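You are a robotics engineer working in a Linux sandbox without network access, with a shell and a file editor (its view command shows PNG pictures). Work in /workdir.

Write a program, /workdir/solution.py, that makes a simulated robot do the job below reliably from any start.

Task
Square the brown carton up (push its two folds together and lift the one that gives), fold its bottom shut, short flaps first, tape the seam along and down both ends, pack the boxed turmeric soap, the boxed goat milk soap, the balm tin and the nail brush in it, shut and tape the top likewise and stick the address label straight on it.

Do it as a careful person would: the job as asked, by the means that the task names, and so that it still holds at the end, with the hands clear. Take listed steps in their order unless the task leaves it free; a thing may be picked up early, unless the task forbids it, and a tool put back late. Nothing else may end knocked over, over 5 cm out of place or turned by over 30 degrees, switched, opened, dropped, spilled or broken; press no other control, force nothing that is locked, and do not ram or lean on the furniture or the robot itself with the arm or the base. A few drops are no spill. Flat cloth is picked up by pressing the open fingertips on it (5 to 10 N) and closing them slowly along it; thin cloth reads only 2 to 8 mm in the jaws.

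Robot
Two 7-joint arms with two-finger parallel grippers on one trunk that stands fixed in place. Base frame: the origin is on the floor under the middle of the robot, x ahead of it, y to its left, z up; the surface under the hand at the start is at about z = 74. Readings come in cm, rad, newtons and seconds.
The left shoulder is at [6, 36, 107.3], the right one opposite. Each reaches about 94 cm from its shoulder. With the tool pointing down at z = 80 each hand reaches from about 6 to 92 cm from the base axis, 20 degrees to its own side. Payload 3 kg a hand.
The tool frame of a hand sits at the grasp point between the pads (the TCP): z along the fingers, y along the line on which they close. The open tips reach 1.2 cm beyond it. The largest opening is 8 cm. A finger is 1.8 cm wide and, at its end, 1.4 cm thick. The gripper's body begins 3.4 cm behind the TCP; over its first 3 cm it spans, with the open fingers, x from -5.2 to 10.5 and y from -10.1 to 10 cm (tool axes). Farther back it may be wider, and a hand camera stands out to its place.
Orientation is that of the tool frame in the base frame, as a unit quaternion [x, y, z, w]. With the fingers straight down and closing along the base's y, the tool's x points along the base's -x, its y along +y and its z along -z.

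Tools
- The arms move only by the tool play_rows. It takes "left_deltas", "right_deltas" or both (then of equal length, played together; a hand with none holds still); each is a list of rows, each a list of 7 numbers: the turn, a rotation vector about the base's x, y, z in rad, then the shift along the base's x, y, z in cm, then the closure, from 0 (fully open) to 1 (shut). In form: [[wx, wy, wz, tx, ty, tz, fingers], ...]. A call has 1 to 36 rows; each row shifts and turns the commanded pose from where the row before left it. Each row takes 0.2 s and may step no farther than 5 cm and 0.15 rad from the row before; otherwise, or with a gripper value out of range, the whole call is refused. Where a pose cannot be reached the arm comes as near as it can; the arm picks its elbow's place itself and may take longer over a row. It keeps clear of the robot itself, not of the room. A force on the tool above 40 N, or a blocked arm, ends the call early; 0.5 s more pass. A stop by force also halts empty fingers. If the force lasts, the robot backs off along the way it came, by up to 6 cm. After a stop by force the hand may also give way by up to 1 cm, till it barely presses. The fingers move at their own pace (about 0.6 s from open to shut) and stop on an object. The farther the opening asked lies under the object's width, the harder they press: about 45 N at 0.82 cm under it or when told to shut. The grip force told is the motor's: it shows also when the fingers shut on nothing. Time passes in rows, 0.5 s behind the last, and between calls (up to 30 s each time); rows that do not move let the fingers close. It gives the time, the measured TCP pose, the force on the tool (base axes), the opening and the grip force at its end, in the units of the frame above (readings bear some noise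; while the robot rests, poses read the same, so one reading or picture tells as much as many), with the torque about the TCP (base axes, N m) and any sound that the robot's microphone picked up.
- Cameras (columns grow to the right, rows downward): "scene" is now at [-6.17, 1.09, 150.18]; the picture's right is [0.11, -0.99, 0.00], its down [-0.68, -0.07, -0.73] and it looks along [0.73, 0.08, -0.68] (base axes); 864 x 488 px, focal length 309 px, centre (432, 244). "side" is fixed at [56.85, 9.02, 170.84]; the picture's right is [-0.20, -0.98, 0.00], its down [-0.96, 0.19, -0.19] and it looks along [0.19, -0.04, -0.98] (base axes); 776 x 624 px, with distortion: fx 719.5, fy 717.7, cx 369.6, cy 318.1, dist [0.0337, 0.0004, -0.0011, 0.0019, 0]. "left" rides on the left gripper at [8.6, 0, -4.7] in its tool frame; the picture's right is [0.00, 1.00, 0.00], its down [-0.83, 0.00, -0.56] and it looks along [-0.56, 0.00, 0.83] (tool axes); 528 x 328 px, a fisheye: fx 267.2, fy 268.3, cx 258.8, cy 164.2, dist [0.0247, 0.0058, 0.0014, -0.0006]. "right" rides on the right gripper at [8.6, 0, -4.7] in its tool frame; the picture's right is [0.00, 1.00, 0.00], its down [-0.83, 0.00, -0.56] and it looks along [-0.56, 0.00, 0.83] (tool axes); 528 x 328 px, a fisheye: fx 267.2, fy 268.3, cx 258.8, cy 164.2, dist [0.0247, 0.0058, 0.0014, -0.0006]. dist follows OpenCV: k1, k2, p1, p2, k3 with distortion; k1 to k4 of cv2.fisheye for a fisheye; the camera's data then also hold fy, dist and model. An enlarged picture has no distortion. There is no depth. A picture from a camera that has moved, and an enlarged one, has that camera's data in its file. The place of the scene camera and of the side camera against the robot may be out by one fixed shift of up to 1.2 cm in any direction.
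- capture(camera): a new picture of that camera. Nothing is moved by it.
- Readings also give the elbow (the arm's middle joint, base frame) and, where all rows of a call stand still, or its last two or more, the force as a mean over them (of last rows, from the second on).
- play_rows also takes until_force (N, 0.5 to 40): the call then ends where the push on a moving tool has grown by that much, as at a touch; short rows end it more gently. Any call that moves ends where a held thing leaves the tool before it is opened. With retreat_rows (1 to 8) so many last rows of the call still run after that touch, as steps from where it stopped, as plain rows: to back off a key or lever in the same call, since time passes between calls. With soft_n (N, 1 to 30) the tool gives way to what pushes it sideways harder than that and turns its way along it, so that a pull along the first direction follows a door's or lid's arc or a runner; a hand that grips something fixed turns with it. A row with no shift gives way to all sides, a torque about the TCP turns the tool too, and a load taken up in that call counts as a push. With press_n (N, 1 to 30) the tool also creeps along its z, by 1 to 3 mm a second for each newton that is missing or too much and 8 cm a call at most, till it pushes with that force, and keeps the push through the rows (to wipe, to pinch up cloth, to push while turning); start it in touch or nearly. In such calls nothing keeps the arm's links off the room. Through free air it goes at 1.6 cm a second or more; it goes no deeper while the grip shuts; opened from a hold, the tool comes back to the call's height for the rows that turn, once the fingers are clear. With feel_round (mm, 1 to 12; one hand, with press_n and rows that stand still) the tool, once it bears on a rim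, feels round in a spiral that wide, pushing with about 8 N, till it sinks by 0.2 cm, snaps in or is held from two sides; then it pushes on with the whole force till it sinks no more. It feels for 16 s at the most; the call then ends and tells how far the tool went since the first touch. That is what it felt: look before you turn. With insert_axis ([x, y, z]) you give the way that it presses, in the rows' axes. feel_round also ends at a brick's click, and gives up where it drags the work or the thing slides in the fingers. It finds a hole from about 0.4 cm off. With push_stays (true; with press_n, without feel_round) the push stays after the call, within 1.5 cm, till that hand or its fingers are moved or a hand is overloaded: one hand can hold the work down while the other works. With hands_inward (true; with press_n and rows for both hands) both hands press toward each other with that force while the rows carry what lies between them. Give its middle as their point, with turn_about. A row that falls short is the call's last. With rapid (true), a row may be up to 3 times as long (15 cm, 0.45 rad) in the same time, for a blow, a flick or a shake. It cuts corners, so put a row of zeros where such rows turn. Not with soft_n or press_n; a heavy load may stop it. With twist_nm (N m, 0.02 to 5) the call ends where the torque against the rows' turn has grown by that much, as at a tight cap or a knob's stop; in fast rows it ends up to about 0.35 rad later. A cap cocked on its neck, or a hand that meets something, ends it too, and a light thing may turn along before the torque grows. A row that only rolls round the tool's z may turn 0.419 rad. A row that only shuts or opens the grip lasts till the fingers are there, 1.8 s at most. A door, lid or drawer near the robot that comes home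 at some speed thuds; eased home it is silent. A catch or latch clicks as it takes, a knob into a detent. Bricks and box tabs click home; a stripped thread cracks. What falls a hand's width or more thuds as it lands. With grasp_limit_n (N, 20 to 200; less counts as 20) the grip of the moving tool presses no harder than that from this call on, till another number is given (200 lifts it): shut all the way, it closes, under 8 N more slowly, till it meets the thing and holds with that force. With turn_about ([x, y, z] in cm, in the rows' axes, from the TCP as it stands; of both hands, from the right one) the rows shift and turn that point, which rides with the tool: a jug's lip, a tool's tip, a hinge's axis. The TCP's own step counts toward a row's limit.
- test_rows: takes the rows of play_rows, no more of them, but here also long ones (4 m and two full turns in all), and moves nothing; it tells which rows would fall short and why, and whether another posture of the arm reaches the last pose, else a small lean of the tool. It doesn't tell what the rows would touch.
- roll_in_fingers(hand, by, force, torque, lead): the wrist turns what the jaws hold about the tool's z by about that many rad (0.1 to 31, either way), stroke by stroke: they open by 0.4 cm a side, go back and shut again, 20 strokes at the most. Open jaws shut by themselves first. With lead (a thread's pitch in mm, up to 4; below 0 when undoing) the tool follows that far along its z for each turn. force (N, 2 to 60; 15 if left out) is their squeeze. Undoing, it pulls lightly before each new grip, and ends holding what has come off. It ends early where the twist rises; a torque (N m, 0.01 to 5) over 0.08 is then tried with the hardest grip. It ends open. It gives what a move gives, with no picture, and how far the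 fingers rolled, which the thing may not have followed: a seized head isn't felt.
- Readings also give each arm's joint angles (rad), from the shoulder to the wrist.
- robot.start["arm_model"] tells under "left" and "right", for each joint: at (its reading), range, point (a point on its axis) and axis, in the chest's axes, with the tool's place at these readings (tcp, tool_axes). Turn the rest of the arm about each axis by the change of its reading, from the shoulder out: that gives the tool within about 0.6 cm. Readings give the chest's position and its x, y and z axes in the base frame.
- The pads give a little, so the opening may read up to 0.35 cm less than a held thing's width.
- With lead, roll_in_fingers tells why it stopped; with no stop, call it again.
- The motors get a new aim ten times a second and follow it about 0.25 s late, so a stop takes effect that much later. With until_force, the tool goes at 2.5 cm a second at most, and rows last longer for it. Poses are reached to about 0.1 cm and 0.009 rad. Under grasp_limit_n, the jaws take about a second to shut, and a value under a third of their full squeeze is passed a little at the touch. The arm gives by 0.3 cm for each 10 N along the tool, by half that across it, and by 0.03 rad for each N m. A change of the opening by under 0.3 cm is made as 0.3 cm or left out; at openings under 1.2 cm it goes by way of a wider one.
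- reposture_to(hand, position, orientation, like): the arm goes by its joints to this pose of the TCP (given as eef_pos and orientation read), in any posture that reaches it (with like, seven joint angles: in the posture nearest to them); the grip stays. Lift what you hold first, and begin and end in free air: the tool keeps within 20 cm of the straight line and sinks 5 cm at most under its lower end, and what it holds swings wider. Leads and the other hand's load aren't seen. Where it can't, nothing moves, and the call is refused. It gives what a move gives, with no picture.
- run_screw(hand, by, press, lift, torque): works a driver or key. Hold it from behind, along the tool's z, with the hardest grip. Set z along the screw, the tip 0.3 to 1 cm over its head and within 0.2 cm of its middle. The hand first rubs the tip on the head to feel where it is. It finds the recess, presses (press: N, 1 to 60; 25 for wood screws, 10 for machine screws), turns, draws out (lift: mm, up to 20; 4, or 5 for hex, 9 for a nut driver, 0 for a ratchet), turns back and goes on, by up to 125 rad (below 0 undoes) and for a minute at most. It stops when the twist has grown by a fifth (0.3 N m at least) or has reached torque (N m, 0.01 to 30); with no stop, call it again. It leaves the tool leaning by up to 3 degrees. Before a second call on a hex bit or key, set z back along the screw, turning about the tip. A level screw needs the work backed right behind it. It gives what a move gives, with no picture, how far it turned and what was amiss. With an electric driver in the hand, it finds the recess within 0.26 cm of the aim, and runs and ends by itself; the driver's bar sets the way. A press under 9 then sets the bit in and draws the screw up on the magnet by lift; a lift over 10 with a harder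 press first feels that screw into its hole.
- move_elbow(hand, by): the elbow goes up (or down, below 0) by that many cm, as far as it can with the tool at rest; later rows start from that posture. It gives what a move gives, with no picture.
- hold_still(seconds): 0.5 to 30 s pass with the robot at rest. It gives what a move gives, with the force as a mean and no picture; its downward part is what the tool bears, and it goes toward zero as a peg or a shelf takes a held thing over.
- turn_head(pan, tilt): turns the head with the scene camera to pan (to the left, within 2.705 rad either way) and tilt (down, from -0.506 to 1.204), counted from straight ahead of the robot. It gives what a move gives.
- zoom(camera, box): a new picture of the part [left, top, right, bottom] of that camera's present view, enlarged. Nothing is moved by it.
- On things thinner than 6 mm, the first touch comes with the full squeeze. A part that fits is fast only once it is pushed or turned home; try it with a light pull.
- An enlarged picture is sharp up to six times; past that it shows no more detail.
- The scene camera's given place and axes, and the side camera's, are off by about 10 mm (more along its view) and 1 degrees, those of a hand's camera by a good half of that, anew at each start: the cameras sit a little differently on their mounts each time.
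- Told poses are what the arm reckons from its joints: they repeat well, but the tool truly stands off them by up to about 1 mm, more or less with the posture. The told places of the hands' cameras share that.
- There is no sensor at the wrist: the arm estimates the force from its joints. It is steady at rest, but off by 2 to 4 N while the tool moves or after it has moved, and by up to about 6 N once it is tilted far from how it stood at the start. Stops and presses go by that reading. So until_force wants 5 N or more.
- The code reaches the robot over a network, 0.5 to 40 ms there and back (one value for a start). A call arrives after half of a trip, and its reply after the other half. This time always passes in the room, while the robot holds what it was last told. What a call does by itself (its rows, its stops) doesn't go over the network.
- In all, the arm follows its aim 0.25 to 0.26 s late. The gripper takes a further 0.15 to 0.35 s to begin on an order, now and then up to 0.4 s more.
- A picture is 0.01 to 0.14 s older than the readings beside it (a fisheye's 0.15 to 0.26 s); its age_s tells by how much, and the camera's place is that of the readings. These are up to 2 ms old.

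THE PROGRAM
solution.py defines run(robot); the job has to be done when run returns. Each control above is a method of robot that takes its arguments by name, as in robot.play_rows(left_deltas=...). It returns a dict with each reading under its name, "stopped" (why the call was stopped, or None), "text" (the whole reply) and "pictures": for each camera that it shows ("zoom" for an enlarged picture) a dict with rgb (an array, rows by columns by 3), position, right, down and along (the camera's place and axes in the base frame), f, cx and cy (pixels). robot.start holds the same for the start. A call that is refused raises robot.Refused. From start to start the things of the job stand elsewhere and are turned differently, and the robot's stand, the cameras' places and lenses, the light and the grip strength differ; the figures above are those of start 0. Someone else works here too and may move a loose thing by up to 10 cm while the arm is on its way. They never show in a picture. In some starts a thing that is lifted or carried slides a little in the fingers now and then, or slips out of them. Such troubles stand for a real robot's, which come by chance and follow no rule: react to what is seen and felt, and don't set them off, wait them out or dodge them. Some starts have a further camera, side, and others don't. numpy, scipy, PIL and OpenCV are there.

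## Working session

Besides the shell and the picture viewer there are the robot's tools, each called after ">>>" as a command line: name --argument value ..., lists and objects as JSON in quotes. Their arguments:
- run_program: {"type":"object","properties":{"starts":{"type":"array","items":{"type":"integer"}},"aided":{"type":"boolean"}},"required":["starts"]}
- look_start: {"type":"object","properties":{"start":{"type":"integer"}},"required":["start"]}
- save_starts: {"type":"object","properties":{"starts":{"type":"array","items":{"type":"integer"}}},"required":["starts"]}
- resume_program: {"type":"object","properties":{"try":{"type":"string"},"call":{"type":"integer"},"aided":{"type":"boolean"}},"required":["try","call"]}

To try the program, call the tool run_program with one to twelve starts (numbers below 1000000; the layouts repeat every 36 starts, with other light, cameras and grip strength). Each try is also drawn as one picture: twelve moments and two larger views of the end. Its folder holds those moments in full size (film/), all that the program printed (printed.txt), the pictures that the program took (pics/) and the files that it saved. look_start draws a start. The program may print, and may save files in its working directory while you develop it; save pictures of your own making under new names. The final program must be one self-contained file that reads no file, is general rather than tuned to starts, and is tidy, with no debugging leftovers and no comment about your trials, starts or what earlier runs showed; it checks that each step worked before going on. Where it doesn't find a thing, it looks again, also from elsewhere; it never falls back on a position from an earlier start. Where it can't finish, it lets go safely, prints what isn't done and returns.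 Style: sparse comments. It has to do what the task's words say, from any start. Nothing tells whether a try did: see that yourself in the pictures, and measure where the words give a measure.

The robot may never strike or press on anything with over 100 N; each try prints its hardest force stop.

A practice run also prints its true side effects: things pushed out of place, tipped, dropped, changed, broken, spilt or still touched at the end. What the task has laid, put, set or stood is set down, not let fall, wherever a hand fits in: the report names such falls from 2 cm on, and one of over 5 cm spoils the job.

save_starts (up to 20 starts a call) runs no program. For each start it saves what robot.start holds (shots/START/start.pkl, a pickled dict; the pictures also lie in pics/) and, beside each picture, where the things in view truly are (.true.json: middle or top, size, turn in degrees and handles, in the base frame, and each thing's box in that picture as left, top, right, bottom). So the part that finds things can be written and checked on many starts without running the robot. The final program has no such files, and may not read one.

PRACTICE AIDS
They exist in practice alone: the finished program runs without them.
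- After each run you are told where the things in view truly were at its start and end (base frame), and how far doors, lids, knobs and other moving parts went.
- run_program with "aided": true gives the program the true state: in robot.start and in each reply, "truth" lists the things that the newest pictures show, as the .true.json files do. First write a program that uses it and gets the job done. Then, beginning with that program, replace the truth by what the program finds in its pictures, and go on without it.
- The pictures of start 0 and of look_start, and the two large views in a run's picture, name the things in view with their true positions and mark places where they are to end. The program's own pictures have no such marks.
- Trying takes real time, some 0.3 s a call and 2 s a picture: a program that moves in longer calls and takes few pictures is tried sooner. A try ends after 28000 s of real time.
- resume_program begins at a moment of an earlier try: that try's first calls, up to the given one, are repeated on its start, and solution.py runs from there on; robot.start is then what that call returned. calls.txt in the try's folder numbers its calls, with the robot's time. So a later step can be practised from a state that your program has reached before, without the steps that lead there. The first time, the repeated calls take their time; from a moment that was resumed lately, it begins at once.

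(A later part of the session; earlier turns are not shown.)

```bash
cd /workdir; cat src/b_vision.py src/d_models.py
```

```text
# ---------------------------------------------------------------- vision

FOCAL, WIDE, HIGH = 267.0, 720, 400
MIDDLE = np.array([WIDE / 2, HIGH / 2])
CORNERS = np.array(list(itertools.product((0, 1), repeat=3)), float)


def ramp(x, low, high):
    return np.clip((x - low) / (high - low), 0, 1)


TONES = {
    'brown': lambda r, b, light: ramp(r - b, 0.15, 0.5) * ramp(r, -0.1, 0.1),
    'cream': lambda r, b, light: ramp(r - b, 0.0, 0.35) * ramp(r, -0.15, 0.0) * ramp(b + 2 * r, -0.4, -0.2),
    'green': lambda r, b, light: ramp(-r, 0.1, 0.4),
    'red': lambda r, b, light: ramp(r, 0.3, 0.65),
    'yellow': lambda r, b, light: ramp(-b - r, 0.2, 0.6) * ramp(r, -0.1, 0.0),
    'white': lambda r, b, light: light - 2 * np.maximum(np.abs(r) - 0.12, 0) - 2 * np.maximum(np.abs(b) - 0.15, 0),
}


class Eye:
    """A hand camera: its lens, its colour cast and the error of its mount."""

    def __init__(self, shot):
        x, y = (np.mgrid[:HIGH, :WIDE][::-1] - MIDDLE[:, None, None]) / FOCAL
        r = np.maximum(np.hypot(x, y), 1e-9)
        t = np.arctan(r)
        scale = t * np.polyval([*shot['dist'][::-1], 1], t * t) / r
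        self.u = (shot['cx'] + shot['f'] * x * scale).astype(np.float32)
        self.v = (shot['cy'] + shot['fy'] * y * scale).astype(np.float32)
        rows, columns = shot['rgb'].shape[:2]
        self.inside = (self.u > 1) & (self.u < columns - 2) & (self.v > 1) & (self.v < rows - 2)
        self.mount = np.zeros(6)
        self.cast = None


class View:
    """One picture of a hand camera, freed of distortion and colour cast."""

    def __init__(self, eye, shot, opening):
        self.eye = eye
        self.told = np.array(shot['position']), np.column_stack([shot[k] for k in ('right', 'down', 'along')])
        self.rgb = cv2.remap(shot['rgb'].astype(np.float32), eye.u, eye.v, cv2.INTER_LINEAR)
        logs = np.log(cv2.GaussianBlur(self.rgb, (0, 0), 0.8) + 8)
        chroma = logs[..., ::2] - logs[..., 1:2]
        self.valid = eye.inside & ~self.fingers(opening)
        if eye.cast is None:
            eye.cast = np.median(chroma[self.valid & (np.abs(chroma).max(2) < 0.25)], axis=0)
        self.channels = (*np.moveaxis(chroma - eye.cast, 2, 0), logs[..., 1])
        self.tones = {}

    @staticmethod
    def fingers(opening):
        axes = np.column_stack([Y, np.cross(CAMERA_AXIS, Y), CAMERA_AXIS])
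        mask = np.zeros((HIGH, WIDE), np.uint8)
        for s in (1, -1):
            finger = vec(-1.7, s * (opening / 2 - 0.6), -2) + CORNERS * vec(3.4, s * 3.2, 3.9)
            q = (finger - CAMERA) @ axes
            cv2.fillConvexPoly(mask, cv2.convexHull((MIDDLE + FOCAL * q[:, :2] / q[:, 2:]).astype(np.int32)), 1)
        return mask > 0

    def tone(self, name):
        if name not in self.tones:
            self.tones[name] = TONES[name](*self.channels).astype(np.float32)
        return self.tones[name]

    def project(self, points):
        p, R = self.told
        mount = self.eye.mount
        q = (points - p - R @ mount[:3]) @ R @ Rotation.from_rotvec(np.radians(mount[3:])).as_matrix()
        return MIDDLE + FOCAL * q[..., :2] / np.maximum(q[..., 2:], 1.0)

    def sample(self, image, pixels):
        """Values of an image at these pixels, NaN where nothing can be seen."""
        pixels = pixels.astype(np.float32)
        image = np.where(self.valid, image, np.nan).astype(np.float32)
        return cv2.remap(image, pixels[..., 0], pixels[..., 1], cv2.INTER_LINEAR, borderValue=np.nan)

    def mask(self, solids):
        mask = np.zeros((HIGH, WIDE), np.uint8)
        for solid in solids:
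            cv2.fillConvexPoly(mask, cv2.convexHull((16 * self.project(solid)).astype(np.int32)), 1, shift=4)
        return mask

    def outline(self, solids):
        """Points on the silhouette of convex solids: corner numbers, shares between them, pixels, normals."""
        parts, first = [], 0
        for solid in solids:
            q = self.project(solid)
            hull = cv2.convexHull(q.astype(np.float32), returnPoints=False)[:, 0]
            for i, j in zip(hull, np.roll(hull, -1)):
                step = q[j] - q[i]
                length = np.linalg.norm(step)
                if length < 2:
                    continue
                count = int(min(length, 600) / 5) + 1
                t = (np.arange(count) + 0.5) / count
                normal = vec(step[1], -step[0]) / length
                parts.append(np.column_stack([np.full(count, first + i), np.full(count, first + j), t,
                                              q[i] + t[:, None] * step, np.tile(normal, (count, 1))]))
            first += len(solid)
        rows = np.vstack(parts or [np.zeros((1, 7))])
        beyond = rows[:, 3:5] + np.array([2.0, 4.0])[:, None, None] * rows[:, 5:7]
        rows = rows[(self.sample(self.mask(solids), beyond) < 0.3).all(0)]
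        return rows[:, :2].astype(int), rows[:, 2:3], rows[:, 3:5], rows[:, 5:7]

    def edge_offsets(self, tone, pixels, normals, reach):
        """How far along each normal the tone ends, and how clearly."""
        steps = np.arange(-reach - 3, reach + 4)
        profile = self.sample(self.tone(tone), pixels[:, None] + steps[:, None] * normals[:, None])
        windows = np.lib.stride_tricks.sliding_window_view(profile, 7, axis=1)
        drop = np.nan_to_num(windows @ vec(0.25, 0.35, 0.4, 0, -0.4, -0.35, -0.25))
        best = np.argmax(drop * (1 - 0.4 * np.abs(steps[3:-3]) / reach), axis=1)
        offset = best - reach
        for _ in range(2):
            across = (pixels[:, None] + (offset[:, None] + np.arange(-3, 4))[..., None] * normals[:, None]).astype(np.float32)
            change = np.diff(cv2.remap(self.rgb, across[..., 0], across[..., 1], cv2.INTER_LINEAR), axis=1)
            slope = np.maximum((change * change.sum(1, keepdims=True)).sum(2), 0) ** 2 + 1e-9
            offset = offset + slope @ (np.arange(6) - 2.5) / slope.sum(1)
        return offset, drop[np.arange(len(best)), best]


def block(origin, a, b, c):
    return origin + CORNERS @ np.array([a, b, c])


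def slab(pose, length, width, low, high):
    a, b = heading(pose[2]) * length, heading(pose[2] + 90) * width
    return block(at_height(pose, low) - (a + b) / 2, a, b, (high - low) * Z)


def disc(centre, radius, low, high):
    return np.array([at_height(centre + radius * heading(a), z) for a in range(0, 360, 15) for z in (low, high)])


def fit(model, guess, spread, views, tone, reaches=(20, 12, 7, 4, 3), eye=None):
    """Moves the model's outline onto the edges of a tone. Gives its parameters and the share that matched.

    With an eye, that camera's mount is estimated as well."""
    count = len(guess)
    prior = np.r_[guess, np.zeros(6 if eye else 0)].astype(float)
    spread = np.r_[spread, [0.6] * (6 if eye else 0)]
    x = np.r_[guess, eye.mount if eye else []].astype(float)

    def corners(x):
        if eye:
            eye.mount = x[count:]
        return model(x[:count])

    def misfit(x):
        points = np.vstack(corners(x))
        errors = []
        for view, ends, t, edge, normals in found:
            q = view.project(points)
            errors.append(((q[ends[:, 0]] * (1 - t) + q[ends[:, 1]] * t - edge) * normals).sum(1))
        return np.concatenate(errors)

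    for reach in reaches:
        solids, found, clear = corners(x), [], []
        for view in views:
            ends, t, pixels, normals = view.outline(solids)
            if len(pixels):
                offset, drop = view.edge_offsets(tone, pixels, normals, reach)
                found.append((view, ends, t, pixels + offset[:, None] * normals, normals))
                clear.append(drop > 0.25)
        if not found:
            return x[:count], 0.0
        clear = np.concatenate(clear)
        for scale in (reach / 2, reach / 3, reach / 4):
            error = misfit(x)
            J = np.column_stack([(misfit(x + d) - error) / 0.01 for d in 0.01 * np.eye(len(x))])
            weight = clear / (1 + (error / scale) ** 2) / (4 * scale) ** 2
            x = x - np.linalg.solve(J.T @ (weight[:, None] * J) + np.diag(spread ** -2.0),
                                    J.T @ (weight * error) + (x - prior) / spread ** 2)
    return x[:count], float(np.mean(clear & (np.abs(misfit(x)) < 2)))


def plan_view(views, tone, heights, middle, radius, cell):
    """The least of a tone that any view shows above each place at these heights; also gives the places."""
    steps = np.arange(-radius, radius, cell)
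    places = np.stack(np.broadcast_arrays(middle[0] + steps[:, None], middle[1] + steps, 0.0), -1)
    layers = [view.sample(view.tone(tone), view.project(places + z * Z)) for view in views for z in heights]
    return np.fmin.reduce(layers), places


def rectangle(length, width):
    """Points round a rectangle, each with its outward normal."""
    shares = np.linspace(-0.38, 0.38, 5)
    return np.array([row for s in (1, -1) for t in shares
                     for row in ([s * length / 2, t * width, s, 0], [t * length, s * width / 2, 0, s])])


def circle(radius):
    return np.array([[radius * cos(a), radius * sin(a), cos(a), sin(a)] for a in range(0, 360, 18)])


def spot(views, tone, shape, heights, middle, radius, yaws=range(-90, 90, 4), gap=0.5):
    """Where a tone best fills a shape and ends at its rim: pose, and the share of the rim that agrees."""
    cell = gap / 2
    margin = int((np.linalg.norm(shape[:, :2], axis=1).max() + gap) / cell) + 2
    plan, places = plan_view(views, tone, heights, middle, radius + margin * cell, cell)
    size = len(plan) - 2 * margin
    best = None, -1
    for yaw in yaws:
        turned = shape.reshape(-1, 2, 2) @ rot(Z, -yaw)[:2, :2]
        score = 0
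        for point, normal in turned:
            inner, outer = (plan[i:i + size, j:j + size] for i, j in
                            (np.rint((point + s * gap * normal) / cell).astype(int) + margin for s in (-1, 1)))
            contrast = np.nan_to_num(inner - outer, nan=0.1)
            score = score + np.clip(contrast, -0.3, 0.3) / 0.3 + 0.02 * contrast
        i, j = np.unravel_index(np.argmax(score), score.shape)
        if score[i, j] / len(shape) > best[1]:
            best = vec(*places[i + margin, j + margin, :2], yaw), score[i, j] / len(shape)
    return best


# ---------------------------------------------------------------- the things

LONG, SHORT, TALL, FLAP, CARD = 22.0, 15.0, 9.6, 7.6, 0.35
BOTTOM_UP, UPRIGHT = TABLE + TALL / 2 + FLAP, TABLE + TALL / 2 + 0.2
MATS = {'left': (24, 19), 'right': (33, 19)}
LABEL, FEEDER, HANDLE = (11.4, 7.6), 81.5, 2.2
FINE = (8, 5, 3, 3)


def carton_solids(middle, a, b, c, angle, *ends):
    """Walls round the axis c, the long ones along a. Each end gives its flaps' inward angles (+a, -a, +b, -b)."""
    d = b * sin(angle) - a * cos(angle)
    n = a * sin(angle) + b * cos(angle)
    walls = [(s * LONG / 2 * a, SHORT * d, s * n, TALL / 2 - CARD) for s in (1, -1)]
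    walls += [(s * SHORT / 2 * d, LONG * a, s * b, TALL / 2) for s in (1, -1)]
    solids = []
    for i, (centre, along, out, hinge) in enumerate(walls):
        solids.append(block(middle + centre - along / 2 - hinge * c, along, CARD * out, 2 * hinge * c))
        for s, flaps in zip((1, -1), ends):
            reach, face = s * c * cos(flaps[i]) - out * sin(flaps[i]), out * cos(flaps[i]) + s * c * sin(flaps[i])
            root = middle + centre - 0.49 * along + s * hinge * c + CARD / 2 * (out - face)
            solids.append(block(root, 0.98 * along, FLAP * reach, CARD * face))
    return solids


def lying_solids(x):
    """From the middle of the lowest wall, the heading of the sleeve's axis and the opening angle."""
    c, a = heading(x[2]), heading(x[2] + 90)
    middle = at_height(x, TABLE + CARD) + SHORT / 2 * (Z * sin(x[3]) - a * cos(x[3]))
    return carton_solids(middle, a, Z, c, x[3], [0] * 4, [0] * 4)


def standing_solids(x, height):
    """From the middle, the heading of the long walls, the corner angle and the upper flaps' angles."""
    lower = [0 if height == BOTTOM_UP else 90] * 4
    return carton_solids(at_height(x, height), heading(x[2]), heading(x[2] + 90), Z, x[3], x[4:8], lower)


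def gun_solids(x):
    """The red parts, from the grip point on the handle."""
    p, a, b = at_height(x, 0), heading(x[2]), heading(x[2] + 90)
    return [slab([*(p - 4.6 * a)[:2], x[2]], 12.9, 2.16, 76.2, 78.8), disc(p + 7.8 * a + 2.7 * b, 3.8, 80, 80.06)]


def in_hand(corners, slip, p, R):
    """A solid between the fingers, slid along the tool's x and z and turned about its y."""
    return [p + (corners @ rot(Y, slip[2]).T + vec(slip[0], 0, slip[1])) @ R.T]


def allowing_for(slip, p, R):
    """The pose that puts a thing which has slid in the fingers where this pose would have put it."""
    R = R @ rot(Y, -slip[2])
    return p - R @ vec(slip[0], 0, slip[1]), R


Good = collections.namedtuple('Good', 'tone width height depth shape solids')
GOODS = {
    'turmeric soap': Good('yellow', 5.6, 2.6, 0.6, rectangle(8, 5.6), lambda x: [slab(x, 8, 5.6, x[3], x[3] + 2.6)]),
    'goat milk soap': Good('white', 5.6, 2.6, 0.6, rectangle(8, 5.6), lambda x: [slab(x, 8, 5.6, x[3], x[3] + 2.6)]),
    'balm tin': Good('white', 5.3, 2.6, 0.2, circle(2.3), lambda x: [disc(at_height(x, 0), 2.33, x[3] + 2.6, x[3] + 2.62)]),
    'nail brush': Good('cream', 3.6, 2.9, 0.6, rectangle(9, 3.4),
                       lambda x: [slab(x, 9.1, 3.5, x[3], x[3] + 1.3), slab(x, 8.4, 3.1, x[3] + 1.3, x[3] + 2.9)]),
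}


def best_fit(model, guesses, spread, views, tone, reaches=(20, 12, 7, 4, 3)):
    """The first guess that leads to a good fit, or else the best of them."""
    best = None, -1
    for guess in guesses:
        best = max(best, fit(model, guess, spread, views, tone, reaches), key=lambda result: result[1])
        if best[1] > 0.8:
            break
    return best


def locate_lying(views, middle, angles):
    """The carton on its side, opened by about one of these angles."""
    def guesses():
        for angle in angles:
            yield [*middle, angle]
        for angle in angles:
            over = SHORT * cos(angle)
            pose, _ = spot(views, 'brown', rectangle(24.4, LONG + over), [TABLE + 0.6 + 0.7 * SHORT * sin(angle)],
                           middle, 20, range(-60, 61, 4), 1.2)
            yield [*(pose[:2] + over / 2 * heading(pose[2] + 90)[:2]), pose[2], angle]
    return best_fit(lying_solids, guesses(), (2, 2, 6, 12), views, 'brown')


def locate_standing(views, guesses, height):
    def best(guesses):
        return max((fit(lambda x: standing_solids(x, height), guess, (2, 2, 6, 2, 20, 20, 20, 20), views, 'brown')
                    for guess in guesses), key=lambda result: result[1])

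    x, share = best(guesses)
    if share > 0.8:
        return x, share
    pose, _ = spot(views, 'brown', rectangle(LONG + 1, SHORT + 1), [TABLE + 0.5, height + 4], x, 14, gap=1.2)
    others = [x + change * vec(0, 0, 0, 0, 1, 1, 1, 1) for change in (-20, 20)]
    others += [np.r_[place, guess[3:]] for place in (x[:3], pose) for guess in guesses]
    return max((x, share), best(others), key=lambda result: result[1])


def locate_gun(views, middle, radius):
    core, _ = spot(views, 'red', circle(3.8), [80], middle, radius, [0])
    guesses = [[*(core - 7.8 * heading(a) - 2.7 * heading(a + 90))[:2], a] for a in range(-90, 91, 5)]
    bars = np.array([at_height(x, 78.8) + np.linspace(-10, 1, 12)[:, None] * heading(x[2]) for x in guesses])
    filled = np.nansum([view.sample(view.tone('red'), view.project(bars)) for view in views], (0, 2))
    return fit(gun_solids, guesses[np.argmax(filled)], (1, 1, 6), views, 'red', (12, 7, 4, 3))


def locate_held_gun(views, p, R):
    handle = block(vec(-1.85, -1.08, -1.3), 12.9 * X, 2.16 * Y, 2.6 * Z)
    return best_fit(lambda x: in_hand(handle, x, p, R), ([0, 0, 0], [-1, 0, 0], [0, 0, 15]), (1, 1, 10), views, 'red')


def locate_good(name, views, middle, radius):
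    """Place and heading of one of the goods, and the height that it stands on."""
    good = GOODS[name]
    heights = [MAT + good.height] + [MAT + 0.5] * (good.tone == 'cream')
    pose, share = spot(views, good.tone, good.shape, heights, middle, radius, range(0, 180, 6))
    x, matched = fit(good.solids, [*pose, MAT], (0.6, 0.6, 6, 0.3), views, good.tone, FINE)
    return x, min(share, matched + 0.3)


def locate_label(views, middle, radius, height=FEEDER):
    pose, share = spot(views, 'white', rectangle(*LABEL), [height], middle, radius, range(-72, 73, 4))
    x, matched = fit(lambda x: [slab(x, *LABEL, x[3] - 0.02, x[3])], [*pose, height], (1, 1, 5, 0.1), views, 'white', FINE)
    return x, min(share, matched + 0.3)


def locate_held_label(views, p, R):
    """Its slip in the fingers, and by how much it droops."""
    sheet = block(vec(-LABEL[1] / 2, 0, -0.8), LABEL[1] * X, 0.02 * Y, LABEL[0] * Z)
    guesses = [[0, 0, twist, droop] for twist in (0, 10, -10) for droop in (0, 12, -12)]
    return best_fit(lambda x: in_hand(sheet @ rot(X, x[3]).T, x, p, R), guesses, (0.3, 0.7, 8, 10), views, 'white')


def taped(views, box, along, down):
    """Whether tape shows at these places on the carton's middle line: redder, or shinier, than the card on both sides."""
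    points = np.array([[[box.top(a, across, -d) for across in band] for band in ((-1, 0, 1), (3.6, 4.4, 5.2), (-3.6, -4.4, -5.2))]
                       for a, d in np.broadcast(along, down)])
    contrast = np.zeros(len(points))
    for view in views:
        r, b, light = view.channels
        for image in (r - b, light):
            bands = view.sample(image, view.project(points.reshape(-1, 3, 3))).mean(1).reshape(-1, 3)
            contrast = np.fmax(contrast, bands[:, 0] - np.fmax(bands[:, 1], bands[:, 2]))
    return np.mean(contrast > 0.12) > 0.85


def table_edge(views):
    """The front edge's x: the line in the table's plane where all views see a step in brightness."""
    xs = np.arange(44, 62, 0.2)
    places = np.stack(np.broadcast_arrays(xs[:, None], np.arange(-40, 40.0), TABLE), -1)
    steps = []
    for view in views:
        pixels = view.project(places)
        light = view.sample(view.channels[2], pixels)
        plain = view.sample(view.tone('green') + view.tone('brown'), pixels) < 0.3
        steps.append(np.where(plain[3:] & plain[:-3], np.minimum(np.abs(light[3:] - light[:-3]), 0.3), np.nan))
    return xs[np.argmax(np.nansum(steps, (0, 2)) / (np.isfinite(steps).sum((0, 2)) + 20))] + 0.3


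class Carton:
    """The standing carton: u points along it, away from the robot, and v to the left."""

    def __init__(self, x, height):
        self.x, self.height = np.array(x, float), height
        self.middle, self.u, self.v = at_height(x, height), heading(x[2]), heading(x[2] + 90)
        self.short_flaps, self.long_flaps = self.x[4:6], self.x[6:8]

    def top(self, along=0, across=0, up=0):
        return self.middle + along * self.u + across * self.v + (TALL / 2 + 0.2 + up) * Z


def clearance(pose, obstacles):
    """Least gap between a hand and upright blocks (pose, length, width, top)."""
    p, R, closure = pose
    out = 4 * (1 - closure) + 1.4
    points = [(x, s * y, z) for s in (1, -1) for x in (-0.9, 0.9) for y, z in ((out, TIP), (out + 1, -2))]
    points += [(x, y, z) for x in (-3.1, 3.1) for y in np.linspace(-10.2, 10.2, 11) for z in (-3.7, -10)]
    points += [(x, y, -4.5) for x in (-5.2, 8, 10.5) for y in (-2.2, 0, 2.2)]
    points = p + np.array(points) @ R.T
    gaps = []
    for x, length, width, top in obstacles:
        local = (points - at_height(x, top)) @ rot(Z, x[2])
        gaps.append(np.max([np.abs(local[:, 0]) - length / 2, np.abs(local[:, 1]) - width / 2, local[:, 2]], 0).min())
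    return min(gaps)
```

```bash
cd /workdir; cat dev/dbg.py dev/stop.py dev/mk.sh dev/sum.sh dev/g.sh dev/tr.py dev/ends.py dev/t.py dev/e.py; ls; ls tries | tail -30
```

```text
import sys as _sys
np.set_printoptions(precision=2, suppress=True, linewidth=220)
_D=open('dbg.txt','w'); _T={}
def dbg(*a):
    r=_REC[0]; _print(f'[{r._k if r else 0}]',*a,file=_D,flush=True)
def _where():
    f=_sys._getframe(2); o=[]
    while f and len(o)<1:
        if 'self' in f.f_locals and isinstance(f.f_locals['self'],Job) and f.f_code.co_name not in ('search','search_with','<lambda>'): o.append(f'{f.f_code.co_name}:{f.f_lineno}')
        f=f.f_back
    return ' '.join(o)
def _carton():
    T={k[13:]:t for k,t in _T.items() if 'carton' in k}; s=''
    P={k:np.array(T[k]['centre']) for k in ('','back wall','left wall','right wall') if k in T}
    for a,b in (('left wall','right wall'),('','back wall')):
        if a in P and b in P: s+=f'mid {(P[a]+P[b])/2} '; break
    if '' in T: s+=f"front {T['']['centre']} yaw {T['']['yaw']} tilt {T[''].get('tilt')} "
    elif 'inside' in T: s+=f"in {T['inside']['top']} yaw {T['inside']['yaw']} "
    w=[T[k]['now'] if k!='back wall' else 180-T[k]['now'] for k in ('left wall','right wall','back wall') if k in T]
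    return s+(f'th {w[0]:.1f} ' if w else '')+' '.join(f"{k[0] if k[:2]!='ba' else 'k'}{k.split()[1][0].upper()}{t['now']:.0f}" for k,t in sorted(T.items()) if 'flap' in k)
def _true(key):
    if key=='carton': return _carton()
    return ' '.join(f"{t.get('centre')} yaw {t.get('yaw')} tilt {t.get('tilt')} {t.get('handles','')}" for k,t in _T.items() if key in k)
def _hook():
    look,play=Arms.look,Arms.play
    def look2(self,*h):
        n=len(_SEEN); v=look(self,*h); _T.clear()
        for r in _SEEN[n:]: _T.update({t['name']:t for t in r})
        return v
    def play2(self,steps,options):
        try: return play(self,steps,options)
        finally: note(self,steps)
    def note(self,steps):
        r=self.reply
        ex=[l for l in r['text'].split('\n') if not l.startswith(('t:','left_','right_','chest','head','left joints allow','right joints allow','stops so'))]
        dbg('  go',_where(),f"t{r['t']}",*[f"{h[0]} {np.array(r[h+'_eef_pos'])} F{np.round(r[h+'_force']).astype(int)} w{r[h+'_width']}"+(f" e{r['left_elbow'][1]:.0f}" if h=='left' else f" M{np.round(r['right_ft_torque'],1)}" if any(k in _where() for k in ('lay_','meet','roll','_gun')) else '') for h in HANDS if h in steps[0]],*(['>>']+ex if ex else []))
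    Arms.look,Arms.play=look2,play2
    for name,key in (('locate_lying','carton'),('locate_standing','carton'),('locate_gun','tape gun'),('locate_label','address'),('locate_good',None)):
        def mk(f,name,key):
            def g(*a,**k):
                x,q=f(*a,**k); dbg('SEE',_where(),name[7:],x,'%.2f'%q,'| TRUE',_true(key or a[0])); return x,q
            return g
        globals()[name]=mk(globals()[name],name,key)
_fit=fit
def fit(*a,**k):
    x,q=_fit(*a,**k)
    if isinstance(_sys._getframe(1).f_locals.get('self'),Job): dbg('FIT',(lambda:_where())(),x,'%.2f'%q)
    return x,q
def _more():
    def mk(name,key):
        f=globals()[name]
        def g(views,p,R):
            x,q=f(views,p,R); t=_T.get(key)
            dbg('SEE',name[7:],x,'%.2f'%q,*(['| TRUE',R.T@(np.array(t.get('handles',[t['centre']])[0])-p),R.T@(np.array(t['centre'])-p),t.get('yaw'),t.get('tilt')] if t else [])); return x,q
        globals()[name]=g
    mk('locate_held_gun','red tape gun'); mk('locate_held_label','address label')
    tp=taped
    def tp2(views,box,along,down):
        r=tp(views,box,along,down); dbg('TAPED',np.mean(along),r); return r
    globals()['taped']=tp2
    at,lg=Job.attempt,Job.let_go
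    def at2(self,step):
        at(self,step); dbg('DONE',step.__name__,self.arms.reply['t'])
    def lg2(self):
        import traceback; e=_sys.exc_info(); dbg('MISHAP',e[1],[f'{f.name}:{f.lineno}' for f in traceback.extract_tb(e[2])][1:4],self.arms.reply.get('stopped')); lg(self)
    Job.attempt,Job.let_go=at2,lg2
_more()
_SEEN=[]
_hook()
_at=Job.attempt
class _End(BaseException): pass
def _at2(self,step):
    _at(self,step)
    if step.__name__==_STOP and not _REC[0].replaying: raise _End
Job.attempt=_at2
_run=run
def run(robot):
    try: _run(robot)
    except _End: pass
#!/bin/bash
# usage: mk.sh files... [@try call]
cd /workdir; F=(); LOG=None; N=0
while [ $# -gt 0 ]; do case $1 in @*) LOG="'/workdir/runs/${1:1}/log.pkl'"; N=$2; shift;; *) F+=($1);; esac; shift; done
cat "${F[@]}" dev/rec.py > solution.py; echo "run=_wrap(run,$LOG,$N)" >> solution.py; python3 -m py_compile solution.py; rm -rf __pycache__
#!/bin/bash
# sum.sh RUNPREFIX : one-line state and mishaps per try
for d in /workdir/runs/$1*; do echo "== $(basename $d): $(grep DONE $d/dbg.txt | tail -1) | $(tail -1 $d/printed.txt | cut -c1-90)"; grep -E "MISHAP|False|leant|thud|left the" $d/dbg.txt | sed -e 's/  */ /g; s/ go / /; s/(the readings.*//' | cut -c1-${2:-210} | head -${3:-8}; done
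#!/bin/bash
# g.sh RUN A B [WIDTH]
awk -F'[][]' -v a=$2 -v b=$3 '($2>=a && $2<=b)' /workdir/runs/$1/dbg.txt | sed -e 's/  */ /g; s/\[ /[/g; s/ go / /; s/ t[0-9.]* / /' | cut -c1-${4:-150}
import sys; sys.path.insert(0,'/workdir/dev')
import cam,numpy as np,re
np.set_printoptions(precision=1,suppress=True,linewidth=200)
name,a,b=sys.argv[1],int(sys.argv[2]),int(sys.argv[3]); key=sys.argv[4] if len(sys.argv)>4 else 'brown carton'
L=cam.logs(name); W={}
for l in open(f'/workdir/runs/{name}/dbg.txt'):
    m=re.match(r'\[(\d+)\]\s+go (\S+)',l)
    if m: W[int(m[1])]=m[2]
for i in range(a,b+1):
    n,kw,r=L[i]
    if n!='play_rows': continue
    t={t['name']:t for t in r.get('truth') or []}.get(key)
    print(i,W.get(i,''),*[f"{h[0]}{np.array(r[h+'_eef_pos'])} F{np.round(r[h+'_force']).astype(int)}" for h in ('left','right') if h+'_deltas' in kw],t and (t['centre'],t.get('yaw'),t.get('tilt'),t.get('foot_top_z')))
import sys,glob; sys.path.insert(0,'/workdir/dev')
from unf import *
def strip(b,views,k=7):
    s=np.arange(-21.5,21.5,1/k); out=[]
    for v,m in zip(views,(s<-11.3,np.abs(s)<=11.3,s>11.3)):
        P=surface(b,s[m][None],np.arange(8,-8,-1/k)[:,None]); uv=v.project(P).astype(np.float32)
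        out.append(cv2.remap(v.rgb[:,:,::-1].astype(np.uint8),uv[...,0],uv[...,1],cv2.INTER_CUBIC))
    return np.hstack(out)
ims=[]
for d in sorted(glob.glob(f'/workdir/runs/{sys.argv[1]}*')):
    name=d.split('/')[-1]; V=views(name); A=sorted(V['left']+V['right'],key=lambda v:v.n)
    T=sorted({int(l[1:l.index(']')]) for l in open(d+'/dbg.txt') if 'DONE tape' in l}); row=[]
    for n in T[:2]:
        r=[v for v in V['right'] if v.n<=n]; l=[v for v in V['left'] if v.n<=n]
        k=max(i for i,v in enumerate(l) if v.reply['left_eef_pos'][0]<52); far=[v for v in r if v.n==l[k].n+1][0]
        row.append(strip(lastbox(name,n),(l[k],r[-1],far)))
    if len(T)>1:
        b=lastbox(name,9999); row.append(ortho(V['left'][-1],b.top(),b.x[2],(-21.5,21.5),(-7,9),7))
    row+=[np.zeros((112,301,3),np.uint8)]*(3-len(row))
    cv2.putText(row[0],name[9:],(3,14),0,.5,(0,255,255),1); ims+=row
show(ims,3,301)
import sys,re,glob; sys.path.insert(0,'/workdir/dev')
import cam,numpy as np
from scipy.spatial.transform import Rotation as Ro
np.set_printoptions(precision=2,suppress=True,linewidth=220)
def groups(name):
    G=[];last=-9
    for l in open(f'/workdir/runs/{name}/dbg.txt'):
        m=re.match(r'\[(\d+)\]\s+go meet_wall',l)
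        if m:
            i=int(m[1])
            if i!=last+1: G.append([])
            G[-1].append(i); last=i
    return G
def state(r):
    T={t['name']:t for t in r['truth']}; c=T.get('brown carton inside'); g=T.get('red tape gun')
    p=np.array(r['right_eef_pos']); R=Ro.from_quat(r['right_orientation']).as_matrix()
    y=np.radians((c['yaw']+90)%180-90); u=np.array([np.cos(y),np.sin(y),0]); v=np.array([-u[1],u[0],0])
    nose=-R[:,0]; face=np.cross(nose,v)*np.sign(np.cross(nose,v)@(u+[0,0,1]))
    ro=p+18.3*nose-3.45*face; top=91.4 if c['top'][2]>85 else 83.8
    o=f"along {(ro-c['top'])@u:.2f} across {(ro-c['top'])@v:.2f} up {ro[2]-top:.2f} slope {np.degrees(np.arctan2(-nose[2],nose@u)):.1f} lean {np.degrees(np.arcsin(R[:,2]@u)):.1f} M {np.array(r['right_ft_torque'])@v:.2f} Fu {np.array(r['right_force'])@u:.1f} Fz {r['right_force'][2]:.1f} box {c['top'][0]} LFz {r['left_force'][2]}"
    if g: o+=f" gun {R.T@(np.array(g['handles'][0])-p)} {R.T@(np.array(g['centre'])-p)}"
    return o
if __name__=='__main__':
  for s in sys.argv[2:]:
    name='073_start'+s; L=cam.logs(name); g=groups(name)[int(sys.argv[1])]
    for i in range(g[-1]-1,g[-1]+3): print(s,i,state(L[i][2]))
_p=Arms.play
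def _play(self,steps,options):
    if _REC[0].replaying or len(steps)<12: return _p(self,steps,options)
    for i in range(0,len(steps),3):
        ok=_p(self,steps[i:i+3],options)
        t={t['name']:t for t in self.reply.get('truth') or []}
        c=t.get('brown carton'); dbg('   T',c and (c['centre'],c['yaw'],c['tilt'],c['foot_top_z']),self.reply['left_ft_torque'],self.reply['right_ft_torque'],[(k[13:],v['now']) for k,v in t.items() if 'top flap' in k])
        if i in (0,6) and _REC[0]._k<256: self.robot.capture(camera='left')
    return ok
Arms.play=_play
_STOP='turn_over'
dev
pics
runs
shots
solution.py
src
start0ls: cannot access 'tries': No such file or directory
```

```bash
cd /workdir; grep -l "left the" runs/0[4-7]*/dbg.txt | while read f; do echo "== $f"; grep "left the" $f | sed -e 's/  */ /g' | cut -c1-230 | head -3; done | head -60; cat dev/moved.py dev/rec.py
```

```text
== runs/072_start47/dbg.txt
[169] go lay_strip:1090 t260.5 r [ 83.71 -9.63 106.04] F[0 0 1] w0.0 M[ 0. 0.3 -0.4] >> heard: thud stopped in row 18 (right hand): the held thing left the tool; the commanded pose is now the measured one
import sys,glob,os; sys.path.insert(0,'/workdir/dev')
import cam,numpy as np
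for d in sorted(sum((glob.glob(f'/workdir/runs/{a}*') for a in sys.argv[1:]),[])):
    n=d.split('/')[-1]; L=cam.logs(n); last={}; out=[]; gf=0
    for i,e in enumerate(L):
        r=e if i==0 else e[2]
        if not isinstance(r,dict): continue
        gf=max(gf,r.get('right_gripper_force',0))
        hands=[np.array(r.get(h+'_eef_pos',[0,0,0])) for h in ('left','right')]
        for t in r.get('truth') or []:
            k=t['name']
            if 'centre' not in t or k.startswith('brown carton '): continue
            p=np.array(t['centre'])
            if k in last and np.linalg.norm(p-last[k][0])>0.6 and abs(p[2]-last[k][0][2])<0.3 and p[2]<(75.5 if k=='brown carton' else 82) and not (k=='brown carton' and i>52):
                out.append(f"{k.split()[-2]}@{last[k][1]}-{i}:{np.round(p-last[k][0],1)[:2]}")
            last[k]=p,i
    print(n,'grip',gf,' '.join(out))
import pickle as _pk, os as _os
class _Rec:
    """dev only: logs replies; on a resume, replays the logged ones first"""
    def __init__(s,robot,log=None,n=0):
        s._r=robot; s.Refused=robot.Refused; s._old=[]; s._n=n; s._k=0; s._f=open('log.pkl','wb'); s.start=robot.start; s._warned=False
        if log:
            f=open(log,'rb')
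            while True:
                try: s._old.append(_pk.load(f))
                except EOFError: break
            s.start=s._old.pop(0)
        _pk.dump(s.start,s._f)
    @property
    def replaying(s): return s._k<s._n
    def __getattr__(s,name):
        def call(**kw):
            if s._k<s._n:
                nm,okw,r=s._old.pop(0)
                assert nm==name,('replay differs',s._k+1,nm,name)
                if not s._warned and not _same(okw,kw): _print('!! replay args differ at call',s._k+1,name); s._warned=True
            else:
                try: r=getattr(s._r,name)(**kw)
                except s.Refused as e: r=('refused',str(e))
            s._k+=1
            if name=='capture' and '_SEEN' in globals(): _SEEN.append(r.get('truth') or [])
            _pk.dump((name,kw,r),s._f); s._f.flush()
            if isinstance(r,tuple): raise s.Refused(r[1])
            return r
        return call
def _same(a,b):
    if set(a)!=set(b): return False
    for k in a:
        try:
            if np.shape(a[k])!=np.shape(b[k]) or not np.allclose(a[k],b[k],atol=2e-2): return False
        except TypeError:
            if a[k]!=b[k]: return False
    return True
_print=print
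_REC=[None]
def print(*a,**k):
    r=_REC[0]
    if r is not None and r.replaying: return
    _print(f'[{r._k if r else 0}]',*a,**k,flush=True)
def _wrap(fn,log,n):
    def run(robot):
        _REC[0]=_Rec(robot,log,n); fn(_REC[0])
    return run
```

```bash
cd /workdir; dev/g.sh 072_start47 155 172 220; grep -h "held_gun" runs/07[23]*/dbg.txt | sed -e 's/  */ /g' | cut -c1-110 | head -50; grep -c "" runs/072_start47/calls.txt; sed -n 165,170p runs/072_start47/calls.txt | cut -c1-250
```

```text
[155] lift:997 r [69.37 -39.26 77.58] F[1 -3 1] w6.39
[156] lift:999 r [69.38 -39.27 77.58] F[2 -4 1] w2.2
[157] lift:1001 r [69.4 -39.29 81.48] F[0 -3 -4] w2.2
[158] fetch_gun:1041 r [77.62 -24.44 116.86] F[0 0 -4] w2.2 M[0. 0.3 -0.4]
[159] find_box:687 l [68.07 4.77 107.44] F[2 1 0] w0.0 e29
[161] SEE find_box:687 standing [65.14 -3.53 -17.75 90.36 75.33 74.81 51.12 50.44] 0.89 | TRUE mid [65.2 -3.5 86.4] front [67.6, 3.8, 86.4] yaw 162.0 tilt 90 th 89.6 kB50 fB50 fT1 lB91 lT0 rB91
[162] fetch_gun:1044 l [70.34 -7.92 125.92] F[0 0 0] w8.0 e26
[163] fetch_gun:1044 l [70.84 -10.79 129.99] F[-1 0 0] w8.0 e25
[165] SEE held_gun [-0.33 0.16 0.35] 0.81 | TRUE [4.89 -0.06 0.14] [-4.42 1.67 0.15] 58.0 91
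[166] lay_strip:1088 l [63.3 -3.38 103.56] F[0 -2 0] w8.0 e26
[167] lay_strip:1088 l [62.56 -2.68 100.95] F[-1 1 2] w8.0 e26
[168] lay_strip:1089 l [62.54 -2.79 92.73] F[0 0 21] w7.9 e22
[169] lay_strip:1090 r [83.71 -9.63 106.04] F[0 0 1] w0.0 M[0. 0.3 -0.4] >> heard: thud stopped in row 18 (right hand): the held thing left the tool; the commanded pose is now the measured one
[170] meet_wall:1061 r [82.66 -9.29 105.53] F[2 0 1] w0.0 M[0. 0.3 -0.1]
[171] meet_wall:1061 r [82.42 -9.23 105.54] F[1 -1 0] w0.0 M[0.1 0.3 -0.2]
[172] meet_wall:1061 r [82.11 -9.07 105.54] F[0 -1 1] w0.0 M[0.1 0.2 -0.2]
[194] SEE held_gun [0.06 0.15 0.7 ] 0.83 | TRUE [ 5.37 -0.21 0.18] [-4.03 1.63 0.25] -14.0 90
[165] SEE held_gun [0.02 0.12 1.12] 0.85 | TRUE [ 5.32 -0.02 -0.01] [-4.08 1.72 0.12] 71.0 90
[441] SEE held_gun [-0.03 0.18 0.92] 0.80 | TRUE [ 5.3 -0.01 0.11] [-4.1 1.78 0.15] 54.0 91
[159] SEE held_gun [-0.1 0.1 1.59] 0.82 | TRUE [ 5.08 0.02 -0. ] [-4.32 1.75 0.08] 66.0 90
[435] SEE held_gun [-0.17 0.13 0.4 ] 0.82 | TRUE [ 4.98 -0.05 0.15] [-4.42 1.7 0.27] 78.0 90
[161] SEE held_gun [ 0.1 0.1 -0.08] 0.79 | TRUE [ 5.31 -0.01 0.1 ] [-3.99 1.64 0.15] 104.0 90
[439] SEE held_gun [-0.22 0.24 -0.11] 0.76 | TRUE [ 5.04 -0.11 0.25] [-4.26 1.63 0.26] 84.0 90
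[159] SEE held_gun [-0.18 0.07 1. ] 0.80 | TRUE [ 5.13 -0.01 0.01] [-4.28 1.69 0.13] 45.0 91
[165] SEE held_gun [0.05 0.14 0.81] 0.83 | TRUE [ 5.27 -0.06 0.08] [-4.14 1.65 0.15] 47.0 91
[444] SEE held_gun [-0.2 0.19 0.69] 0.83 | TRUE [ 4.98 -0. 0.06] [-4.31 1.71 0.13] 95.0 91
[165] SEE held_gun [-0.33 0.16 0.35] 0.81 | TRUE [ 4.89 -0.06 0.14] [-4.42 1.67 0.15] 58.0 91
[157] SEE held_gun [-0.14 0.08 0.09] 0.77 | TRUE [ 4.99 0.07 -0.04] [-4.41 1.74 -0.02] 101.0 90
[161] SEE held_gun [-0.06 0.18 0.78] 0.81 | TRUE [5.2 0.01 0.09] [-4.11 1.75 0.12] 29.0 90
[449] SEE held_gun [-0.23 0.13 0.32] 0.82 | TRUE [ 5.11 0.01 -0.03] [-4.3 1.74 -0.05] 47.0 90
[164] SEE held_gun [-0.21 0.36 -0.29] 0.81 | TRUE [ 5.24 -0.03 0.07] [-4.07 1.69 0.06] -30.0 90
[444] SEE held_gun [-0.46 0.19 0.05] 0.82 | TRUE [ 5.08 -0.12 0.06] [-4.32 1.65 0.03] 18.0 90
[163] SEE held_gun [-0.03 -0.02 0.48] 0.81 | TRUE [5.22 0.03 0.07] [-4.18 1.73 -0.01] -11.0 90
[159] SEE held_gun [-0.14 0.44 4.51] 0.76 | TRUE [ 4.98 -0.04 -0.27] [-4.32 1.64 0.37] 76.0 94
[244] SEE held_gun [0.16 0.3 0.53] 0.77 | TRUE [5.25 0.03 0.03] [-4.05 1.78 -0.05] 34.0 90
[163] SEE held_gun [-0.16 0.12 0.02] 0.81 | TRUE [ 5.11 -0. -0. ] [-4.19 1.76 -0.04] 55.0 90
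[438] SEE held_gun [-0.04 -0.09 0.22] 0.81 | TRUE [ 5.19 -0.01 -0.21] [-4.21 1.71 -0.21] 66.0 91
[158] SEE held_gun [-0.09 0.15 0.67] 0.81 | TRUE [ 5.08 -0.07 0.12] [-4.22 1.68 0.23] 51.0 90
[427] SEE held_gun [0.04 0.18 0.88] 0.81 | TRUE [ 5.26 -0.03 0.11] [-4.16 1.73 0.21] 42.0 91
[160] SEE held_gun [-0.12 0.38 0.43] 0.81 | TRUE [ 5.34 0.04 -0.01] [-4.06 1.72 -0.01] 35.0 90
[161] SEE held_gun [-0.04 0.19 4.98] 0.82 | TRUE [ 5.18 -0.01 -0.32] [-4.13 1.71 0.39] 73.0 95
[440] SEE held_gun [ 0.03 0.14 19.04] 0.80 | TRUE [ 5.02 0.02 -1.58] [-3.88 1.77 1.48] 72.0 109
[463] SEE held_gun [0.01 0.19 2.49] 0.79 | TRUE [ 5.27 0.01 -0.05] [-4.13 1.79 0.26] 73.0 92
[161] SEE held_gun [-0.03 -0.08 0.58] 0.79 | TRUE [ 5.19 0.01 -0.02] [-4.12 1.73 0.04] 27.0 90
[243] SEE held_gun [-0.4 0.05 18.31] 0.81 | TRUE [ 4.53 0. -1.44] [-4.3 1.72 1.59] 72.0 109
[265] SEE held_gun [ 0.02 -0.11 -0.29] 0.79 | TRUE [ 5.15 -0.06 -0.05] [-4.24 1.74 -0.13] 169.0 90
[554] SEE held_gun [-0.2 0.1 18.7] 0.81 | TRUE [ 4.75 -0.03 -1.49] [-4.04 1.68 1.48] 71.0 108
[577] SEE held_gun [ 0.03 -0.09 0.85] 0.82 | TRUE [ 5.35 -0.02 -0.03] [-4.05 1.65 0.01] 65.0 90
[160] SEE held_gun [-0.07 -0.03 0.13] 0.84 | TRUE [ 4.99 -0.08 0.12] [-4.42 1.66 0.11] 51.0 91
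[449] SEE held_gun [ 0.19 -0.05 1.53] 0.81 | TRUE [ 5.24 0.05 -0.12] [-4.06 1.69 -0.04] 72.0 90
[167] SEE held_gun [-0.1 -0.19 0.25] 0.80 | TRUE [ 5.01 -0.01 0.01] [-4.29 1.66 0.05] 103.0 90
[251] SEE held_gun [ 0.06 -0.13 1.73] 0.82 | TRUE [ 5.19 -0.02 -0.02] [-4.11 1.68 0.28] 75.0 92
[164] SEE held_gun [-0.31 -0.09 0.97] 0.81 | TRUE [ 5.08 -0.03 -0.12] [-4.33 1.78 0. ] 45.0 91
[250] SEE held_gun [-0.28 -0.14 0.43] 0.79 | TRUE [ 5.07 -0.02 -0.08] [-4.24 1.79 -0.01] 58.0 91
[532] SEE held_gun [-0.21 -0.06 1.74] 0.79 | TRUE [ 5.16 -0.01 -0.15] [-4.14 1.79 0.06] 60.0 91
[164] SEE held_gun [0.47 0.13 0.93] 0.76 | TRUE [ 5.52 -0.02 0.04] [-3.89 1.63 0.03] -52.0 90
[444] SEE held_gun [0.4 0.18 1.91] 0.71 | TRUE [ 5.48 0. -0.13] [-3.92 1.81 -0.03] 70.0 91
[159] SEE held_gun [ 0.12 -0.17 0.28] 0.80 | TRUE [ 5.24 0.05 -0.04] [-4.07 1.77 -0.1 ] 5.0 90
[444] SEE held_gun [-0.06 -0.16 0.55] 0.75 | TRUE [ 5.28 0. -0.07] [-4.02 1.76 -0.12] 54.0 90
223
165 248.7 s capture
166 251.2 s play_rows
167 252.0 s play_rows
168 255.8 s play_rows
169 260.5 s play_rows
170 262.1 s play_rows
```

```bash
cd /workdir; grep -h ">>" runs/07[23]*/dbg.txt | sed -e 's/^\[[0-9]*\] *go \([a-z_]*\):[0-9]*.*>>/\1 >>/; s/[0-9.]\+/N/g' | cut -c1-230 | sort | uniq -c | sort -rn | head -50
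```

```text
    201 roll >> heard: rip
     86 lay_strip >> heard: rip
     70 let_go >> hardest press of base, trunk or arm so far: N N
     63 turn_over >> hardest press of base, trunk or arm so far: N N
     51 find_box >> hardest press of base, trunk or arm so far: N N
     41 meet_wall >> heard: rip
     37 lay_strip >> heard: snap
     35 roll >> heard: rip, rip
     35 lay_strip >> heard: rip, rip
     33 find_label >> left hand out of reach, approached as far as the arm can: row N (row N: the arm is stretched; short by N cm and N rad)
     25 stow >> hardest press of base, trunk or arm so far: N N
     18 stick_label >> hardest press of base, trunk or arm so far: N N
     16 take_good >> hardest press of base, trunk or arm so far: N N
     14 stow >> the left wrist leant on something, up to N N
     13 lay_strip >> hardest press of base, trunk or arm so far: N N
     12 spread_flaps >> right hand out of reach, approached as far as the arm can: row N (row N: the arm is stretched; short by N cm and N rad)
     12 lift >> hardest press of base, trunk or arm so far: N N
     10 take_label >> hardest press of base, trunk or arm so far: N N
     10 meet_wall >> hardest press of base, trunk or arm so far: N N
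     10 lay_strip >> heard: rip, snap, rip
      7 crease_short_flaps >> right hand out of reach, approached as far as the arm can: row N (row N: the arm is stretched; short by N cm and N rad)
      7 circle_round >> hardest press of base, trunk or arm so far: N N
      6 roll >> heard: rip hardest press of base, trunk or arm so far: N N
      6 fold_long_flaps >> stopped in row N (right hand): the force on the tool passed its limit at N N (the readings are from after the stop); the commanded pose is now the measured one
      6 find_label >> left hand out of reach, approached as far as the arm can: row N (row N: joint N, N at its end (N is at the shoulder); short by N cm and N rad)
      6 find_good >> hardest press of base, trunk or arm so far: N N
      6 draw_in >> hardest press of base, trunk or arm so far: N N
      5 turn_over >> the left wrist leant on something, up to N N hardest press of base, trunk or arm so far: N N stopped in row N (left hand): the arm was blocked (hand on something outside); the commanded pose is now the measured one
      5 put_back >> hardest press of base, trunk or arm so far: N N
      5 fold_long_flaps >> hardest press of base, trunk or arm so far: N N
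      5 circle_round >> right hand out of reach, approached as far as the arm can: row N (row N: the arm is stretched; short by N cm and N rad)
      4 survey >> right hand out of reach, approached as far as the arm can: row N (row N: the arm is stretched; short by N cm and N rad)
      4 find_box >> right hand out of reach, approached as far as the arm can: row N (row N: the arm would meet the other arm; short by N cm and N rad)
      4 find_box >> left hand out of reach, approached as far as the arm can: row N (row N: the arm would meet the other arm; short by N cm and N rad)
      3 tape >> hardest press of base, trunk or arm so far: N N
      3 stow >> heard: thud
      3 spread_flaps >> hardest press of base, trunk or arm so far: N N stopped in row N (right hand): the force on the tool passed its limit at N N (the readings are from after the stop); the commanded pose is now the measured one
      3 spread_flaps >> hardest press of base, trunk or arm so far: N N stopped in row N (left hand): the force on the tool passed its limit at N N (the readings are from after the stop); the commanded pose is now the measured one
      3 lay_strip >> heard: rip hardest press of base, trunk or arm so far: N N
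      3 fetch_gun >> hardest press of base, trunk or arm so far: N N
      2 turn_over >> the left wrist leant on something, up to N N
      2 take_label >> the left forearm leant on something, up to N N stopped in row N (left hand): the arm was blocked (forearm on something outside); the commanded pose is now the measured one
      2 take_gun >> hardest press of base, trunk or arm so far: N N
      2 stow >> the left wrist leant on something, up to N N hardest press of base, trunk or arm so far: N N
      2 stow >> heard: thud, thud
      2 spread_flaps >> hardest press of base, trunk or arm so far: N N
      2 roll >> hardest press of base, trunk or arm so far: N N
      2 let_go >> the left forearm leant on something, up to N N
      2 let_go >> right hand out of reach, approached as far as the arm can: row N (row N: the arm is stretched; short by N cm and N rad) hardest press of base, trunk or arm so far: N N
      2 let_go >> left hand out of reach, approached as far as the arm can: row N (row N: joint N, N at its end (N is at the shoulder); short by N cm and N rad)
```

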